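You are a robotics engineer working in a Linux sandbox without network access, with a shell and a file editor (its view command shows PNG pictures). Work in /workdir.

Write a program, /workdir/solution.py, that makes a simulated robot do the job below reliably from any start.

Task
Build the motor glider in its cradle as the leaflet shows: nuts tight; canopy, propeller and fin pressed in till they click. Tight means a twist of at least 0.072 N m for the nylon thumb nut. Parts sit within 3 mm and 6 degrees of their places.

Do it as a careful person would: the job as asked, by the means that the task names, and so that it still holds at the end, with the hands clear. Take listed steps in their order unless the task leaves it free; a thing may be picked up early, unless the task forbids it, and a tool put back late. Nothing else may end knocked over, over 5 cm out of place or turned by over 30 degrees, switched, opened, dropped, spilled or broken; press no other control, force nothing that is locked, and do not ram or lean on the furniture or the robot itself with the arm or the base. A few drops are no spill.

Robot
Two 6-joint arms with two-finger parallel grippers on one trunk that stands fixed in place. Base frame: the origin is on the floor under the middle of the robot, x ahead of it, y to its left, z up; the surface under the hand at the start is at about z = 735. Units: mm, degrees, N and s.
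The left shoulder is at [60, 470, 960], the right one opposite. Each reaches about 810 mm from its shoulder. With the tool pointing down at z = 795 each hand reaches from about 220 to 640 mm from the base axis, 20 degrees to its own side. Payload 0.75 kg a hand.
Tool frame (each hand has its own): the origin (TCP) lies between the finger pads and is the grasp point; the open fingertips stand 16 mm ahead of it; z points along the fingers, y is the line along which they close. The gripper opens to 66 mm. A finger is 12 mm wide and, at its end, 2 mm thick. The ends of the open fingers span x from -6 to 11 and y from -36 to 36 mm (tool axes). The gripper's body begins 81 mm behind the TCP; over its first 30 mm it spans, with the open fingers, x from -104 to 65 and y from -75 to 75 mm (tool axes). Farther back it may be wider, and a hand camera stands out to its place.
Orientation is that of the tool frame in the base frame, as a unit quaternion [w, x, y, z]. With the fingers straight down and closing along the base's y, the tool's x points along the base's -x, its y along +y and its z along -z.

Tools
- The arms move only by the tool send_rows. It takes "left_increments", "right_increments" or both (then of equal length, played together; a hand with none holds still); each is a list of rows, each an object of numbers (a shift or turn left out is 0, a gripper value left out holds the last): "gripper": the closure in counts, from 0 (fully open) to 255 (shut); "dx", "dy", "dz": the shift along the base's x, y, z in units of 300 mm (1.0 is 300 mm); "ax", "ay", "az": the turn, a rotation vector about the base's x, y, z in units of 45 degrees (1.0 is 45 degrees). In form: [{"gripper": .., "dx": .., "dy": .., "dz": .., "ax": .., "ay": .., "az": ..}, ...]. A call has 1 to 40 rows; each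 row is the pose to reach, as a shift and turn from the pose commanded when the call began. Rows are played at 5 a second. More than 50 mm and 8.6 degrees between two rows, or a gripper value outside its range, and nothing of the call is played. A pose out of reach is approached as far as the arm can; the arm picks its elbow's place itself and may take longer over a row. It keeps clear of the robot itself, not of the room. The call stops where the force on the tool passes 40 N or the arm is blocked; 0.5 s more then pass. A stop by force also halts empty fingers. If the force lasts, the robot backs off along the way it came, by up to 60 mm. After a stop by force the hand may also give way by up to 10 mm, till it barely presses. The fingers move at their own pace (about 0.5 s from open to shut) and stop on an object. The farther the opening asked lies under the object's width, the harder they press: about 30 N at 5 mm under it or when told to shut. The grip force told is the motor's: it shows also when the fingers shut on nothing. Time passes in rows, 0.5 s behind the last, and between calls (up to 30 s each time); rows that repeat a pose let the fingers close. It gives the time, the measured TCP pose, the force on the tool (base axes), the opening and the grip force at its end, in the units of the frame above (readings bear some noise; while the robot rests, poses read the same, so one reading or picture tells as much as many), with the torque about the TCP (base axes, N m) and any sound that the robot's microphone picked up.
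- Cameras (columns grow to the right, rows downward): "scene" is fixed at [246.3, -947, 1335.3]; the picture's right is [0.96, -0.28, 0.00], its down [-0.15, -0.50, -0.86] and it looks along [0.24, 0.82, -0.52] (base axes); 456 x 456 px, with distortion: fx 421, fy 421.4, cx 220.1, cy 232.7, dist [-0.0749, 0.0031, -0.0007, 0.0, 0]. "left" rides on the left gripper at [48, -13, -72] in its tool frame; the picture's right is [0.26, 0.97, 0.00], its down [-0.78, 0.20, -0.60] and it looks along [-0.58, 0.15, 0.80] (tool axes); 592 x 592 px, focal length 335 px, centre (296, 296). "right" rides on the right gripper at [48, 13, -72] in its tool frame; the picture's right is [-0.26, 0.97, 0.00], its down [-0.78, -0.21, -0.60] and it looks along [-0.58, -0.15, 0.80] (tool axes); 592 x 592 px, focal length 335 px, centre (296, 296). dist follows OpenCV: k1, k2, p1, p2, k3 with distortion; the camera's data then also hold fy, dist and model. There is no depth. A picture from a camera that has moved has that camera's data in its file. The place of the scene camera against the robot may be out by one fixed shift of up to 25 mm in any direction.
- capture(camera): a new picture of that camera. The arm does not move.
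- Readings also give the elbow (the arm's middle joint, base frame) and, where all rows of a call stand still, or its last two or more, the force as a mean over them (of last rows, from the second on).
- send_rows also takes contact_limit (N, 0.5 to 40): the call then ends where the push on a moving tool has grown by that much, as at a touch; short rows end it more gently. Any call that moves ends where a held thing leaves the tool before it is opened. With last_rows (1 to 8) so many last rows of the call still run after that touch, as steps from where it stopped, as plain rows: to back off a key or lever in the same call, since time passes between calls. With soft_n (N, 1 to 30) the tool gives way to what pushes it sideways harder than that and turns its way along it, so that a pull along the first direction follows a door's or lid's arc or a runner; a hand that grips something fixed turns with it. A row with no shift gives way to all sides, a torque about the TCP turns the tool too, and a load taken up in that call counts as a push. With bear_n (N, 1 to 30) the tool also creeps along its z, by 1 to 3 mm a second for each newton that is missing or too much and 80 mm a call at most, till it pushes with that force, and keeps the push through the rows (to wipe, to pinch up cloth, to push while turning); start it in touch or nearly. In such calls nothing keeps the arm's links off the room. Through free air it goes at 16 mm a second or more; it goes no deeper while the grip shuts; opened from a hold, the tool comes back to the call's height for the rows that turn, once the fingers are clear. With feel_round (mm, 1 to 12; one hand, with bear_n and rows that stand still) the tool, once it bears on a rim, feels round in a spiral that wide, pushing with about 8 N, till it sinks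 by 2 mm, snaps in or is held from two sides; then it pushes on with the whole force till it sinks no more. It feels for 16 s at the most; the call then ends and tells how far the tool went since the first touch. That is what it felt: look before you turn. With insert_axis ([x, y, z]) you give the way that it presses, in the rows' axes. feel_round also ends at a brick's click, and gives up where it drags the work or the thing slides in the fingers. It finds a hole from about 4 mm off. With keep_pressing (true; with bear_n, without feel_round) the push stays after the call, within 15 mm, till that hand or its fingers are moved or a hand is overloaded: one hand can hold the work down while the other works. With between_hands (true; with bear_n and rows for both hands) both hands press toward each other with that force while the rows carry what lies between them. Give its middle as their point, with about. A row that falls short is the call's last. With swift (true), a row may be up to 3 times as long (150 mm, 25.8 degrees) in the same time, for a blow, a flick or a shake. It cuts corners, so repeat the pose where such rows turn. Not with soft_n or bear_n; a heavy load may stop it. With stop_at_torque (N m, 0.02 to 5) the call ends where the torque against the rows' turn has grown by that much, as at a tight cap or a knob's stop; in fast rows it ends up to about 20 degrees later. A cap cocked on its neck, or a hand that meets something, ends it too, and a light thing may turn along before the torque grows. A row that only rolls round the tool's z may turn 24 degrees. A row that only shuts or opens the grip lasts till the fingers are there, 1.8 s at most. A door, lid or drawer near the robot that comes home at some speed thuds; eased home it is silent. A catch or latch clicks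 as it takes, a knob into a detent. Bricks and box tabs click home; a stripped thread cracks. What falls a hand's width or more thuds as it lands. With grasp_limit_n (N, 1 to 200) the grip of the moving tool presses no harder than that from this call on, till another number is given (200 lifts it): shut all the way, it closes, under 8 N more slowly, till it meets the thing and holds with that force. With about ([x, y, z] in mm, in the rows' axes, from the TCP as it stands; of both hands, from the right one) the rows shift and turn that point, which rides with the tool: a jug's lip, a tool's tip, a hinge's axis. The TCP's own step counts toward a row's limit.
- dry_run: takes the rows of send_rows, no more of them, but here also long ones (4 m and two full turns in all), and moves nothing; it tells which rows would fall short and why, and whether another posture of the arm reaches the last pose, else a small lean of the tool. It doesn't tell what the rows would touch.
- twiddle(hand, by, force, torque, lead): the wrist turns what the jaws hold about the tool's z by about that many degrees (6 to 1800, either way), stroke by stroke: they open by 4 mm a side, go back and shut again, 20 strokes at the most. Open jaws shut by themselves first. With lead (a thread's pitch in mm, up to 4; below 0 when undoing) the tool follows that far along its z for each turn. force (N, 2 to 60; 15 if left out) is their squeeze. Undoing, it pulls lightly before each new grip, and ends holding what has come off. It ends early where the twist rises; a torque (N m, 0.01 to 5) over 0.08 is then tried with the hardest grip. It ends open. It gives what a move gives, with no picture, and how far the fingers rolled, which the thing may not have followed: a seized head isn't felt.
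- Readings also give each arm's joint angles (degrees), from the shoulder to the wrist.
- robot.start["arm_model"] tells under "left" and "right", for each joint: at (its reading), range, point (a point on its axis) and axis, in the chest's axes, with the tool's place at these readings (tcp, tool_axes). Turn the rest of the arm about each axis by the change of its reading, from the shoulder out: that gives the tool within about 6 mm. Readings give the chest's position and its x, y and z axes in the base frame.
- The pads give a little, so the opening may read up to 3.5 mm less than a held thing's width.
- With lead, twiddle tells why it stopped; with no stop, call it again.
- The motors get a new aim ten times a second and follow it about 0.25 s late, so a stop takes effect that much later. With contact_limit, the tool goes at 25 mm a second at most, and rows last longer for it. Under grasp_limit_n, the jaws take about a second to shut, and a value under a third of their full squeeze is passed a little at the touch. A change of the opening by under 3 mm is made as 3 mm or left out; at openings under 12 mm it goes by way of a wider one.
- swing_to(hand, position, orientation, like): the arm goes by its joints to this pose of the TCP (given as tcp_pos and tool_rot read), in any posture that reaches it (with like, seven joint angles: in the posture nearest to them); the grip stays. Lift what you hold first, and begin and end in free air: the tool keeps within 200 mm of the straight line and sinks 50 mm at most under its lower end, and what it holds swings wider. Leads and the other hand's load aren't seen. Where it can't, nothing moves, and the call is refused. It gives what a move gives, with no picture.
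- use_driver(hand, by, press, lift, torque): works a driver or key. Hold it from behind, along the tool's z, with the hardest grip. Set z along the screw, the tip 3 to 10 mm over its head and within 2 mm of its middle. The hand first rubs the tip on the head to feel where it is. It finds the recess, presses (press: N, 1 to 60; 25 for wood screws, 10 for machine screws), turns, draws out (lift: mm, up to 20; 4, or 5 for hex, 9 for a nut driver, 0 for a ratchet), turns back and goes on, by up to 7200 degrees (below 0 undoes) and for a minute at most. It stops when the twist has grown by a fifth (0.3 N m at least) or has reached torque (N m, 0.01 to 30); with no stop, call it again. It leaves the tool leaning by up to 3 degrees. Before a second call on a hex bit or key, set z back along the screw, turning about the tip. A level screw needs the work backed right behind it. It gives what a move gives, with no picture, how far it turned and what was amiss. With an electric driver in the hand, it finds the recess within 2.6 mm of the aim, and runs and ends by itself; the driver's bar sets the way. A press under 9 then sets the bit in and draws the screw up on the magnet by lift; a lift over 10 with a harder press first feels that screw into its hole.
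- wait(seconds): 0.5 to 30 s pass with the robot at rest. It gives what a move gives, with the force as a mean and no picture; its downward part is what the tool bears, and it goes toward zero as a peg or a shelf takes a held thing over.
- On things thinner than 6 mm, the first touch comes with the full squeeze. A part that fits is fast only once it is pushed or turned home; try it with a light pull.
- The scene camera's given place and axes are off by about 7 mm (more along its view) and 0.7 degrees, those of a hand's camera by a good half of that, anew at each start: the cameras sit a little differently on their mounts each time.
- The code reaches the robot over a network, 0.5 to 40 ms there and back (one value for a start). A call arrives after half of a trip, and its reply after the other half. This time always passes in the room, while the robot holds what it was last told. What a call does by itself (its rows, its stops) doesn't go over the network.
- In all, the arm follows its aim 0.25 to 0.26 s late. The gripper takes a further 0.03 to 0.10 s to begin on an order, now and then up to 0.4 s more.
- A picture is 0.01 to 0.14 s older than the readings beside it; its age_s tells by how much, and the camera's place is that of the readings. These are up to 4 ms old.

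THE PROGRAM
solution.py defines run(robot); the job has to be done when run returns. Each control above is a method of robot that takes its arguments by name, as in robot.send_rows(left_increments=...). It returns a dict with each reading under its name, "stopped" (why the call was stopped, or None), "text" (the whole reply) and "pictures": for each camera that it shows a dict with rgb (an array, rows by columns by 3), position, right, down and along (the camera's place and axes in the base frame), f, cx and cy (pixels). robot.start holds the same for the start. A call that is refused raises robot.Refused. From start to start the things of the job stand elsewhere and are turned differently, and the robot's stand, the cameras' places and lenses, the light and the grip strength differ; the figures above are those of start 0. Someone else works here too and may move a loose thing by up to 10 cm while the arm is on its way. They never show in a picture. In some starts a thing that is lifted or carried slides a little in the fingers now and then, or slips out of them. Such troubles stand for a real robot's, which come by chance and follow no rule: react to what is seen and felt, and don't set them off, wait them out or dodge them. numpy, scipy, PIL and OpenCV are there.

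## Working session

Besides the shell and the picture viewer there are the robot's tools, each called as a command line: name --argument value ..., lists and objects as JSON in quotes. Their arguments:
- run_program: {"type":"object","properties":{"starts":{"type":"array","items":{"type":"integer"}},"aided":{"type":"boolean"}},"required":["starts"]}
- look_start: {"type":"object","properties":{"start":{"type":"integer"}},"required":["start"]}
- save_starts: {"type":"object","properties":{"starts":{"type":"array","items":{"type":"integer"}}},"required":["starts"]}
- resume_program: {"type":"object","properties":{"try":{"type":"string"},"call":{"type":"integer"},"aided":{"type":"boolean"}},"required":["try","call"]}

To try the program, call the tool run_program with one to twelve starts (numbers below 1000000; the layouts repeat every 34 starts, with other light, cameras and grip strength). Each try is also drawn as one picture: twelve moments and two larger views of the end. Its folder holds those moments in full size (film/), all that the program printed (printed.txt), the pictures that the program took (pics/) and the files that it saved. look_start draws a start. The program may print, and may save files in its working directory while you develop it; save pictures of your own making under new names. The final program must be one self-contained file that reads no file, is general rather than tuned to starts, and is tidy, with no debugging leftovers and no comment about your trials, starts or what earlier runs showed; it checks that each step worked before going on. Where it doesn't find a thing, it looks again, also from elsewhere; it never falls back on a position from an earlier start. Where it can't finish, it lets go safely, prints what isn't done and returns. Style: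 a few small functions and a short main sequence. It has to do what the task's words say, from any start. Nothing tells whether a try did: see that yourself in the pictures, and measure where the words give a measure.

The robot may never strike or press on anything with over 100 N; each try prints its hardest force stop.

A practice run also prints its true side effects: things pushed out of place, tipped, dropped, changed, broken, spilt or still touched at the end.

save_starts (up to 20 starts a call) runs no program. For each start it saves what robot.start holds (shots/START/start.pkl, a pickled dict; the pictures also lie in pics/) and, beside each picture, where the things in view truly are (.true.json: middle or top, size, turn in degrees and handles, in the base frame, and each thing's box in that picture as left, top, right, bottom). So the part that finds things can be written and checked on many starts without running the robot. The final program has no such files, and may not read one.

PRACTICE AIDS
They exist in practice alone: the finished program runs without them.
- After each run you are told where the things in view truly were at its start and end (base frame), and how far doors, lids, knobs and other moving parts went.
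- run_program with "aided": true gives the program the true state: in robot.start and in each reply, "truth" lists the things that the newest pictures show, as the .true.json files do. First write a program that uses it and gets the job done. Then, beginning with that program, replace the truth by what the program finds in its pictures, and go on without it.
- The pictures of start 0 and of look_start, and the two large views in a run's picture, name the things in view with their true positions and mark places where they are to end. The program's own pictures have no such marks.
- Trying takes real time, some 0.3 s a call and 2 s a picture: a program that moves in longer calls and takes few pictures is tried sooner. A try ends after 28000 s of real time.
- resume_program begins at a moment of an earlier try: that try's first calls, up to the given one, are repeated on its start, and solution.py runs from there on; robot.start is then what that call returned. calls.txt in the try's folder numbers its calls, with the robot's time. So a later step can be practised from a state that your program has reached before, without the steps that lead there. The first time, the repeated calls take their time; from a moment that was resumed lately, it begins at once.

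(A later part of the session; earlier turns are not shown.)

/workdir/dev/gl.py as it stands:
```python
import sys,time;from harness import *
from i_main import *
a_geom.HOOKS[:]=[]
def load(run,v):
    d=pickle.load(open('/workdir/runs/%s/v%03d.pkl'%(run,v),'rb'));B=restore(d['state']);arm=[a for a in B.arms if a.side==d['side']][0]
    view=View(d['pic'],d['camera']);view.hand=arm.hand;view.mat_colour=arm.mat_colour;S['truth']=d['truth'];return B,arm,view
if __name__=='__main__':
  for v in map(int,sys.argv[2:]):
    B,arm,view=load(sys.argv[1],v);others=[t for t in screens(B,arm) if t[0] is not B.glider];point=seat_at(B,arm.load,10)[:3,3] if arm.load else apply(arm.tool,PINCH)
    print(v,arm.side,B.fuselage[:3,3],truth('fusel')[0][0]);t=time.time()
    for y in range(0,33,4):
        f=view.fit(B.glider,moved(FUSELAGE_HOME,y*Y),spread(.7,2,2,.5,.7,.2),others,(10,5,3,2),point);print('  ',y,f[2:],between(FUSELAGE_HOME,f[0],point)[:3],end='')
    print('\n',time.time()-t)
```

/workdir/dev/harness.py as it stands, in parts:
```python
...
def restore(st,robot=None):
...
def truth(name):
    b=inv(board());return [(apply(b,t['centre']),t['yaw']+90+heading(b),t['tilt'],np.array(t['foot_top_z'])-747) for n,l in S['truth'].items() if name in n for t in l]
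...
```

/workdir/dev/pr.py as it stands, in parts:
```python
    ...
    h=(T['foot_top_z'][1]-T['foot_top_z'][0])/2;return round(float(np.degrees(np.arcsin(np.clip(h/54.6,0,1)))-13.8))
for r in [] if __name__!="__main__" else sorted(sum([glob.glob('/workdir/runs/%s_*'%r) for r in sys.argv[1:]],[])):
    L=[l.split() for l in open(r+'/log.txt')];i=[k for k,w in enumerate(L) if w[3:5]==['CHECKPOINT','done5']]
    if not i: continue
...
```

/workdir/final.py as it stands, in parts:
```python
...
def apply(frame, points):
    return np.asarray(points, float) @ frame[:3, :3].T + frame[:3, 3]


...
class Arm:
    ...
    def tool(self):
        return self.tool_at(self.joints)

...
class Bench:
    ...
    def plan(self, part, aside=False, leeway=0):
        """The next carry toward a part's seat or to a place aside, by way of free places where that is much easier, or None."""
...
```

```bash
cd /workdir/dev; cat > te.py <<'E'
"""te.py part runs: estimated offset from the seat against the true one, at the view before each hover's pecks"""
from gl import *
import glob
name=sys.argv[1]
for r in sorted(sum([glob.glob('/workdir/runs/%s_*'%r) for r in sys.argv[2:]],[])):
    L=[l.split() for l in open(r+'/log.txt')];out=[];on=False
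    for k,w in enumerate(L):
        if w[3]=='PLAN': on=w[4]==name;plan=w
        if on and w[3]=='CHECKPOINT' and w[4].startswith('over') and len(out)<3:
            try:
                v=int(w[2][1:]);S['truth']=pickle.load(open(r+'/v%03d.pkl'%v,'rb'))['truth'];B=restore(pickle.load(open(r+'/v%03d.pkl'%v,'rb'))['state'])
                arm=[a for a in B.arms if a.load][0];p=arm.load;mid=apply(arm.tool@arm.hold,p.shape.middle)
                T=min(truth(name),key=lambda t:norm(t[0]-mid));F=truth('fusel')[0]
                n=0
                for x in L[k+1:]:
                    if x[3]=='peck': n+=1
                    elif x[3] in('push','seated','TROUBLE','PLAN','CHECKPOINT'): break
                out.append('%s%s f%s y%.0f t%d %d%s'%('' if out else 'g%s '%plan[6],(T[0]-mid).round(1),(F[0]+(0,3.7,0)-B.fuselage[:3,3])[:2].round(1),(T[1]-F[1]+90)%180-90,T[2],n,'+' if x[3] in('push','seated') else '-'))
            except Exception as e: out.append(repr(e))
    if out: print(r[-3:],' | '.join(out))
E
python te.py receiver 048 051 | cut -c1-200; python te.py fin 048 051 | cut -c1-200
```

```text
188 g18 [ 0.6 -0.   0.6] f[ 0.4 -0. ] y-1 t1 1+
189 g22 [ 0.6 -1.  -0.4] f[-0.8 -0.1] y0 t1 1+
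190 g28 [ 0.7 -2.1  2.3] f[ 0.6 -0.1] y0 t17 1+ | [ 0.1 -2.7  1.3] f[-0.3  0.2] y0 t17 1+ | [ 0.5 -2.2  1.5] f[-0.2  0.3] y0 t18 1+
191 g22 [ 0.1 -0.2  0.6] f[ 0.3 -0.4] y1 t1 1+
193 g16 [-0.2  0.4  0.3] f[0.  0.1] y1 t0 9- | [0.1 0.1 0.7] f[-0.5  0.1] y1 t1 6+ | [ 0.1  1.7 -5. ] f[ 0.9 -0.3] y-4 t46 9-
194 g20 [-0.2  0.6  0.1] f[-0.4  0.9] y-1 t1 2+
195 g23 [-1.3 -0.   0.3] f[ 0.2 -0.5] y-2 t1 1+
196 g38 [-0.2 -0.3  0.2] f[0.6 0.6] y1 t2 1+
197 g23 [-1.   0.2  0.3] f[0.1 0.4] y1 t0 1+
198 g22 [ 0.   0.  -0.2] f[0.1 0.4] y0 t0 1+
204 g28 [-0.  -0.3  0.3] f[0.1 0.3] y0 t0 5+
205 g11 [-0.7 -0.2  0.5] f[0.2 0.2] y0 t1 3- | [-0.5  0.1  1.3] f[0.2 0.1] y0 t0 3- | [-0.1 -0.   1.1] f[0.2 0.3] y0 t0 3+
207 g22 [-1.2 -0.8  0.4] f[ 0.1 -0.3] y-1 t0 1+
208 g24 [0.1 2.2 2.4] f[ 0.6 -0.2] y-1 t35 1+ | [-0.5  4.5  0.1] f[ 0.2 -0.2] y0 t36 3- | [-0.5  3.5 -0.6] f[-0.1 -0. ] y-1 t36 1+
209 g22 [ 0.2 -0.6 -0.5] f[-0.5  0.3] y0 t0 1+
212 g22 [-0.9 -0.4  0.3] f[-0.4 -0.5] y0 t1 1+
213 g23 [-0.7 -0.2  0.5] f[-0.2 -0.3] y-1 t1 1+
215 g22 [-0.6 -0.4 -4.1] f[0.6 0.2] y0 t1 3- | [-0.9 -1.1 -3.1] f[-0.2  0.1] y0 t1 1+
188 g22 [-1.7 -0.5 -0.8] f[0.9 0.6] y-2 t2 6+
189 g22 [-1.9 -1.5 -1.4] f[-0.7  0. ] y-1 t1 6+
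190 g23 [ 0.9 -0.4  0.4] f[-0.4 -0.4] y0 t0 4+
191 g22 [ 0.2 -0.3 -0.2] f[0.4 0.3] y-1 t1 6+
193 g22 [ 0.3  0.2 -0.9] f[1.  0.6] y-1 t1 6+
194 g22 [-1.4 -0.2 -0.3] f[-0.4  1.2] y-2 t2 6+
195 g23 [ 0.8  0.2 -0.1] f[1.2 0.2] y1 t0 6+
196 g22 [ 0.6  0.2 -0.2] f[0.7 1.2] y1 t1 4+
198 g22 [ 0.3 -0.6 -0.1] f[-1.   0.4] y-3 t1 6+
204 g23 [ 0.6  0.3 -0.7] f[-0.3  0.4] y-1 t0 3+
207 g22 [ 1.   7.9 -3.3] f[  2.  -53.2] y-2 t6 3- | [ 0.8 -0.1 -1. ] f[  1.9 -63.3] y0 t2 3- | [1.2 0.1 0.1] f[  5.4 -64.7] y-2 t0 2+
209 g22 [-1.5 -0.7  0.3] f[-0.1  0.4] y-2 t2 3- | [ -2.6   9.1 -19.2] f[2.4 8. ] y-1 t3 3- | [ -3.3  11.6 -18.4] f[-11.   13.2] y-1 t8 1+
211 g22 [ 0.9 -0.7 -0.6] f[-2.5 -0.3] y-1 t2 2+
212 g22 [-0.  -0.8 -1.1] f[-0.9  0.1] y-1 t0 1+
213 g22 [-0.7 -1.3 -1.6] f[-0.1  0.1] y-1 t2 3- | [-0.6 -1.5 -0.9] f[5.  0.7] y0 t4 3- | [-0.5 -1.  -1.9] f[6.  0.6] y0 t4 3-
```

```bash
cd /workdir; wc src/*; cat src/a_geom.py src/b_model.py
```

```text
   224   1222   9631 src/a_geom.py
   108    967   6898 src/b_model.py
   276   2181  17447 src/c_view.py
   291   1912  15694 src/d_arm.py
   140   1153   8126 src/e_kit.py
   213   1424  11464 src/f_plan.py
   434   3449  26495 src/g_find.py
   438   2623  19761 src/h_job.py
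   195    939   7930 src/i_main.py
  2319  15870 123446 total
"""Builds the motor glider in its cradle.

All places are in the board's frame: the origin is the middle of the board's top, x points away from the robot, y toward
the glider's nose and z up. Units are mm, degrees and N. The hand cameras find their own place from the board's grid,
which calibrates each arm as it works; parts are measured by fitting their outlines to the pictures.
"""
import collections
import contextlib
import functools
import itertools
import re

import cv2
import numpy as np
from numpy.linalg import inv, norm
from scipy.spatial import ConvexHull
from scipy.spatial.transform import Rotation

X, Y, Z = np.eye(3)
HOOKS = []  #DEV
def note(*a): [h(*a) for h in HOOKS]  #DEV


class Trouble(Exception):
    """A step did not work out."""


# ---------------------------------------------------------------- geometry

def rot(vector):
    """Rotation matrix of a rotation vector in degrees."""
    return cv2.Rodrigues(np.radians(np.asarray(vector, float)))[0]


def rotvec(matrix):
    return np.degrees(cv2.Rodrigues(np.ascontiguousarray(matrix[:3, :3]))[0].ravel())


def pose(place=(0, 0, 0), turn=(0, 0, 0)):
    """4 x 4 pose from a place and a rotation vector or matrix."""
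    result = np.eye(4)
    result[:3, :3] = turn if np.ndim(turn) == 2 else rot(turn)
    result[:3, 3] = place
    return result


def apply(frame, points):
    return np.asarray(points, float) @ frame[:3, :3].T + frame[:3, 3]


def apply_all(frames, points):
    return points @ frames[:, :3, :3].transpose(0, 2, 1) + frames[:, None, :3, 3]


def moved(frame, step, about=None):
    """The frame shifted by step[:3] and turned by step[3:] (if given) about a point, both in the outer axes."""
    about = frame[:3, 3] if about is None else np.asarray(about, float)
    turn = rot(step[3:]) if len(step) > 3 else np.eye(3)
    return pose(about + step[:3] + turn @ (frame[:3, 3] - about), turn @ frame[:3, :3])


def poses(places, turns):
    """Many poses at once, from places and rotation vectors."""
    result = np.tile(np.eye(4), (len(turns), 1, 1))
    result[:, :3, :3], result[:, :3, 3] = Rotation.from_rotvec(turns, degrees=True).as_matrix(), places
    return result


def between(start, end, about=None):
    """The step with which moved() takes start to end."""
    about = start[:3, 3] if about is None else np.asarray(about, float)
    change = end @ inv(start)
    return np.r_[apply(change, about) - about, rotvec(change)]


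def unit(vectors):
    return vectors / np.maximum(norm(vectors, axis=-1, keepdims=True), 1e-12)


def heading(frame): return np.degrees(np.arctan2(frame[1, 0], frame[0, 0]))  #DEV
def angle(a, b):
    return np.degrees(np.arccos(np.clip(unit(a) @ unit(b), -1, 1)))


class Solid:
    """A convex body. Its tint tells how its colour stands out from what is round it (None: its outline isn't used)."""

    def __init__(self, points, tint=None):
        hull = ConvexHull(np.asarray(points, float))
        normals = hull.equations[:, :3]
        pairs = [(i, j) for i, row in enumerate(hull.neighbors) for j in row if j > i and normals[i] @ normals[j] < 0.999999]
        self.tint = tint
        self.points = hull.points[hull.vertices]
        self.faces = hull.points[hull.simplices]
        walls = np.c_[np.r_[np.eye(3), -np.eye(3)], np.r_[-hull.max_bound, hull.min_bound]]
        self.planes = np.unique(np.r_[hull.equations, walls].round(5), axis=0)
        self.ends = np.array([hull.points[np.intersect1d(*hull.simplices[list(pair)])] for pair in pairs])
        self.sides = normals[np.array(pairs)]
        self.middle = (self.points.min(0) + self.points.max(0)) / 2
        self.radius = norm(self.points - self.middle, axis=1).max()

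    def hit(self, eye, rays):
        """How far along each unit ray from the eye the body begins (inf where the ray misses it)."""
        result = np.full(len(rays), np.inf)
        near = norm(np.cross(rays, self.middle - eye), axis=1) < self.radius
        slope = rays[near] @ self.planes[:, :3].T + 1e-12
        reach = -(self.planes[:, :3] @ eye + self.planes[:, 3]) / slope
        enter, leave = np.where(slope < 0, reach, 0).max(1), np.where(slope > 0, reach, np.inf).min(1)
        result[near] = np.where(enter < leave, enter, np.inf)
        return result

    def distance(self, points):
        """A lower bound of each point's distance from the body, negative inside."""
        return (points @ self.planes[:, :3].T + self.planes[:, 3]).max(1)

    def outline(self, eye):
        """The edges that bound the body as seen from the eye, each running with the body on its left."""
        facing = np.einsum('ijk,ik->ij', self.sides, eye - self.ends[:, 0]) > 0
        ends = self.ends[facing[:, 0] != facing[:, 1]]
        left = np.cross(ends[:, 1] - ends[:, 0], self.points.mean(0) - ends[:, 0])
        return np.where((np.sum(left * (eye - ends[:, 0]), 1) > 0)[:, None, None], ends, ends[:, ::-1])


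class Mark:
    """A flat patch on a surface; its corners run anticlockwise as seen from outside.

    Where it is the top of a wall (1) or the mouth of a pocket (-1), only edges that hide their wall are used.
    """

    def __init__(self, corners, tint, sides=None, wall=0):
        corners = np.asarray(corners, float)
        self.corners, self.tint, self.sides, self.wall = corners, tint, sides, wall
        self.normal = unit(np.cross(corners, np.roll(corners, -1, 0)).sum(0))
        self.ends = np.stack([corners, np.roll(corners, -1, 0)], 1)[slice(None) if sides is None else list(sides)]

    def at(self, frame):
        return Mark(apply(frame, self.corners), self.tint, self.sides, self.wall)

    def outline(self, eye):
        sights, walls = unit(eye - self.ends.mean(1)), unit(np.cross(self.ends[:, 1] - self.ends[:, 0], self.normal))
        return self.ends[(sights @ self.normal > 0.15) & (self.wall * np.sum(sights * walls, 1) < 0.04)]


class Shape:
    """Solids and marks in one frame."""

    def __init__(self, solids, marks=()):
        self.solids, self.marks = list(solids), list(marks)
        self.points = np.vstack([solid.points for solid in self.solids])
        self.low, self.high = self.points.min(0), self.points.max(0)
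        self.middle = (self.low + self.high) / 2

    def at(self, frame):
        return Shape([Solid(apply(frame, solid.points), solid.tint) for solid in self.solids], [mark.at(frame) for mark in self.marks])

    def cloud(self, spacing):
        """Points all over the solids' surfaces."""
        patches = [self.points]
        for face in np.vstack([solid.faces for solid in self.solids]):
            count = int(norm(face - np.roll(face, 1, 0), axis=1).max() / spacing) + 1
            a, b = np.triu_indices(count + 1)
            patches.append(np.c_[a, b - a, count - b] @ face / count)
        points = np.vstack(patches)
        return np.r_[self.points, points[np.unique((points / spacing).round(), axis=0, return_index=True)[1]]]

    def scatter(self, density):
        """Points strewn evenly over the solids' surfaces, so many to the square millimetre, each followed by its normal."""
        faces, random = np.vstack([solid.faces for solid in self.solids]), np.random.default_rng(0)
        normals = np.cross(faces[:, 1] - faces[:, 0], faces[:, 2] - faces[:, 0])
        areas = norm(normals, axis=1) / 2
        picks = random.choice(len(faces), int(areas.sum() * density), p=areas / areas.sum())
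        return np.c_[np.einsum('ij,ijk->ik', random.dirichlet((1, 1, 1), len(picks)), faces[picks]), unit(normals[picks])]

    def distance(self, points, slack):
        """The least room between the shape and points with a slack round each; more than 25 mm is told as 25."""
        near = np.all((points > self.low - 30) & (points < self.high + 30), 1)
        points, slack = points[near], slack[near]
        return min((solid.distance(points) - slack).min(initial=25.0) for solid in self.solids) if near.any() else 25.0


def spread(*deviations):
    return np.diag(np.square(np.array(deviations, float)))


def turned(covariance, frame):
    """A covariance of steps along the frame's own axes, for steps along the outer ones."""
    axes = np.kron(np.eye(2), frame[:3, :3])
    return axes @ covariance @ axes.T


def corners(xs, ys, zs):
    return np.array(list(itertools.product(xs, ys, zs)), float)


def bevelled(length, width, height, bevel):
    """Corners of a box that stands on the origin, with its edges cut back."""
    half = np.array([length, width, height]) / 2
    return np.vstack([corners(*[(-s, s) for s in half - bevel * (1 - axis)]) for axis in np.eye(3)]) + half * Z


def ring(radius, x, y, z, count=20):
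    turns = np.arange(count) * 2 * np.pi / count
    return np.c_[x + radius * np.cos(turns), y + radius * np.sin(turns), np.full(count, z)]


def rectangle(x, y, z, size_x, size_y):
    return np.array([(-1, -1, 0), (1, -1, 0), (1, 1, 0), (-1, 1, 0)]) * (size_x / 2, size_y / 2, 0) + (x, y, z)


def mirrored(points, axis):
    points = np.asarray(points, float)
    return np.vstack([points, points * (1 - 2 * axis)])


def lathe(profile, count):
    """Points of a body turned about y, from (y, radius) pairs."""
    return np.vstack([ring(radius, 0, 0, y, count) for y, radius in profile])[:, [0, 2, 1]]


def oval(y, half_width, low, high, roundness, turns):
    """A cross-section between a box (roundness 0) and an ellipse (1), at the given angles."""
    sides = np.c_[np.cos(np.radians(turns)), np.sin(np.radians(turns))].round(9)
    across, up = (np.sign(sides) * np.abs(sides) ** roundness).T
    return np.c_[half_width * across, np.full(len(up), y), (high + low + (high - low) * up) / 2]
from a_geom import *  #DEV


# ---------------------------------------------------------------- the kit and the hand
# Each part is drawn as it sits in the finished glider: y toward the nose, z up.

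DARK, WHITE, PALE = (-0.33, -0.33, -0.33), (0.8, 0.3, -0.1), (1.0, 0.0, -0.6)
RED, YELLOW, BLUE, ORANGE = (1.0, -0.7, -0.5), (0.6, 0.4, -1.0), (0.9, -3.0, 1.9), (1.0, -0.2, -0.8)
BOARD_HALF, BOARD_THICKNESS = np.array([195.0, 450.0]), 12.0
GRID = (np.array([-172.27, -123.05, -73.89, -24.84, 24.79, 73.93, 123.11, 172.23]),
        np.array([-422.16, -372.39, -322.61, -272.72, -223.09, -174.15, -124.38, -74.62, -24.89,
                  24.98, 74.73, 124.45, 174.16, 223.79, 272.82, 322.55, 372.27, 422.07]))
DECK, STUDS = 64.0, (50.0, 6.0)
PINCH = np.array([4.2, 0.0, 14.6])


def cylinder(radius, y, low, high, tint=None, count=10):
    return Solid(np.r_[ring(radius, 0, y, low, count), ring(radius, 0, y, high, count)], tint)


def fuselage_shape():
    stations = [(170, 22, 38), (-20, 22.1, 38), (-142.4, 11.1, 44), (-207, 9.1, 46)]
    sections = [np.r_[corners((-w, w), [y], (DECK, keel + 8)), corners((8 - w, w - 8), [y], [keel])] for y, w, keel in stations]
    turns = np.arange(0, 360, 22.5)
    nose = np.r_[oval(170, 21.1, 37, 71.3, 0.35, turns), oval(185, 20.2, 37.2, 72.7, 0.8, turns), oval(200, 13.5, 42.5, 69.5, 1, turns)]
    saddle = np.r_[corners((-22, 22), (76.6, -22), [DECK]), corners((-20, 20), (76.6, -5), [80])]
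    solids = [Solid(np.r_[a, b]) for a, b in zip(sections, sections[1:])] + [Solid(nose, RED), Solid(saddle)]
    solids += [cylinder(2, y, 80, 100) for y in STUDS] + [cylinder(2, y, DECK, 68) for y in (-153, -199)]
    rear = [(side * w, y, DECK) for side in (-1, 1) for y, w, _ in stations[1:][::-side]]
    marks = [Mark(rectangle(0, 123.5, DECK, 44.1, 93), WHITE, (1, 3), 1), Mark(rear, WHITE, range(5), 1), Mark(rectangle(0, 160, DECK, 40, 20), WHITE, [2])]
    pockets = [(136, 17, 45), (96, 15, 23), (-39, 11.9, 22.9), (-71, 11.9, 22.9), (-176, 5.6, 26.8)]
    marks += [Mark(rectangle(0, y, DECK, width, length), DARK, wall=-1) for y, width, length in pockets]
    return Shape(solids, marks + [Mark(oval(200, 3.2, 52.8, 59.2, 1, -turns), (-1.0, 0.5, 0.5))])


def blocks(*ranges):
    return Shape([Solid(corners(*block)) for block in ranges])


def canopy_shape():
    arches = [(46, 20.7, 10.4), (33.3, 21.5, 18.9), (5.7, 21.5, 25.3), (-25.4, 21.5, 24.3), (-46, 21.2, 18)]
    return Shape([Solid(np.vstack([oval(y, w, -h, h, 0.75, np.arange(0, 181, 15)) for y, w, h in arches]), DARK)])


def propeller_shape():
    blade = np.array([(x, 6.1 + side * sweep + skin, side * chord) for x, sweep, chord in ((12, -1.9, 3.8), (29, -1.7, 5.6), (53, -0.25, 2.2))
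                      for side in (-1, 1) for skin in (-0.5, 0.5)])
    spinner = lathe([(0, 13), (16.3, 13), (24, 10.7), (30.1, 6.1), (33, 1.5)], 16)
    return Shape([Solid(spinner, WHITE), Solid(lathe([(0, 2), (-9, 2), (-12, 0.8)], 8)), Solid(blade, DARK), Solid(blade * (-1, 1, -1), DARK)])


def tailplane_shape():
    outline = mirrored([(12, 30.1), (79.7, 8.1), (85.9, -2.1), (85.9, -23.9), (77.5, -29)], X[:2])
    marks = [Mark(rectangle(0, 0, 5, 5.6, 26.8), DARK), Mark(rectangle(0, -8, 5, 124.2, 34), (0.0, 0.6, 0.4), (1, 3))]
    return Shape([Solid([(x, y, z) for x, y in outline for z in (0, 5)], PALE)], marks + [Mark(ring(2.25, 0, y, 5, 10), DARK) for y in (-23, 23)])


def fin_shape():
    outline = [(29.7, 16), (-5.4, 77.9), (-12.1, 83.7), (-29.8, 83.7), (-36, 77.6), (-31.9, 16)]
    return Shape([Solid([(x, y, z) for y, z in outline for x in (-2.5, 2.5)], RED), Solid(corners((-2.5, 2.5), (-13, 13), (0, 16)), RED)])


def wing_shape():
    half = np.array([(16, 40.1, 2.2), (16, 33.8, 7.5), (16, 16.6, 9.5), (16, -38.2, 1.2), (16, 32.3, 0),
                     (218.7, 32.8, 15.5), (218.7, 28.5, 19.7), (218.7, 16.7, 21), (218.7, -21, 14.8), (218.7, 27.4, 14.9),
                     (231, 27.2, 16.8), (231, 15.7, 18.4), (231, -11.1, 14.6)])
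    marks = [Mark(ring(2.4, 0, y, 9, 10), DARK) for y in (-22, 22)] + [Mark([(-7, 30, 9), (7, 30, 9), (0, 38, 9)], RED)]
    return Shape([Solid(corners((-16, 16), (-38, 40), (0, 9)), PALE), Solid(half, PALE), Solid(half * (-1, 1, 1), PALE)], marks)


def servo_shape():
    return Shape([Solid(bevelled(11, 22, 20, 1.3), BLUE), cylinder(4.5, -5, 20, 24), Solid(corners((-9, 9), (-7.2, -2.8), (24.3, 25.7)), WHITE)])


def nut_shape():
    body = np.vstack([ring(radius, 0, 0, z, 22)[:, [1, 0, 2]] for radius, z in ((6.7, 0), (7.75, 1), (7.75, 11), (6.7, 12))])
    return Shape([Solid(body, ORANGE)], [Mark(ring(2.2, 0, 0, z, 10)[::way], (-1.0, 0.0, 0.3)) for z, way in ((12, 1), (0, -1))])


GROUND = blocks(((-250, 500), (-800, 800), (-60, -BOARD_THICKNESS)), ((-195, 195), (-450, 450), (-BOARD_THICKNESS, 0)),
                ((-250, 500), (635, 900), (-60, 205)))
BEAM = blocks(((-100, 188), (-700, 700), (750, 837)))
STANDS = blocks(((-19, 49), (135, 155), (0, 56)), ((-19, 49), (-10, 10), (0, 56)), ((-5, 35), (-205, -185), (0, 46)),
                ((-5, 35), (-220, -208), (0, 59)), ((-15, 19), (369, 389), (0, 10)), ((89, 111), (-400, -370), (0, 10)),
                ((-29, -21), (-301, -269), (0, 10)), ((61, 69), (-301, -269), (0, 10)), ((-142, -88), (-18, 18), (0, 12)))
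FUSELAGE, WING = fuselage_shape(), wing_shape()
FUSELAGE_HOME, WING_HOME = pose((15, 0, 0)), pose((-114, 0, 12), (0, 0, 90))
FUSELAGE_COATS = dict(white=Shape(FUSELAGE.solids[:3] + FUSELAGE.solids[4:]).cloud(6), red=Shape(FUSELAGE.solids[3:4]).cloud(6),
                      dark=blocks(*[np.c_[mark.corners.min(0) - Z, mark.corners.max(0)] for mark in FUSELAGE.marks if mark.wall < 0]).cloud(5))
MAT = Mark(rectangle(0, 0, 0, 384, 894), (-1.0, -0.1, 0.9))
FINGER = (np.array([(-0.8, 0, 15), (-0.8, 1.6, 15), (9.2, 0, 14.3), (9.2, 1.6, 14.3),
                    (-19.1, 5, -36.9), (-19.1, 25.2, -36.9), (20, 5, -39.6), (20, 25.2, -39.6)]),
          np.r_[corners((-21, 19), (5, 26), [-33]), corners((-27, 25), (5, 27), (-41, -55)), corners((-22, 19), (6, 27), [-81])])
PALM = Shape(blocks(((-24, 24), (-75, 75), (-115, -81)), ((24, 50), (-24, 24), (-100, -86)), ((-106, -24), (-26, 26), (-150, -100)),
                    ((-32, 32), (-36, 36), (-230, -115))).solids
             + [Solid([(x, y, z) for x, z in ((56, -72), (67, -83), (57, -95), (45, -84)) for y in (-26, 26)])])
FINGER_CLOUD, PALM_CLOUD = np.r_[Shape([Solid(FINGER[0])]).cloud(2.5), Shape([Solid(FINGER[1])]).cloud(6)], PALM.cloud(8)


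def fingers(gap):
    return Shape([Solid((piece + gap / 2 * Y) * (1, side, 1), tint) for side in (-1, 1) for piece, tint in zip(FINGER, (DARK, None))])


@functools.lru_cache(64)
def hand_cloud(gap):
    """Points over the hand in the tool's frame, and the room that each needs beyond the fingertips'."""
    points = np.r_[mirrored(FINGER_CLOUD + gap / 2 * Y, Y), PALM_CLOUD]
    return points, np.clip(-points[:, 2] / 20, 0, 5)
```

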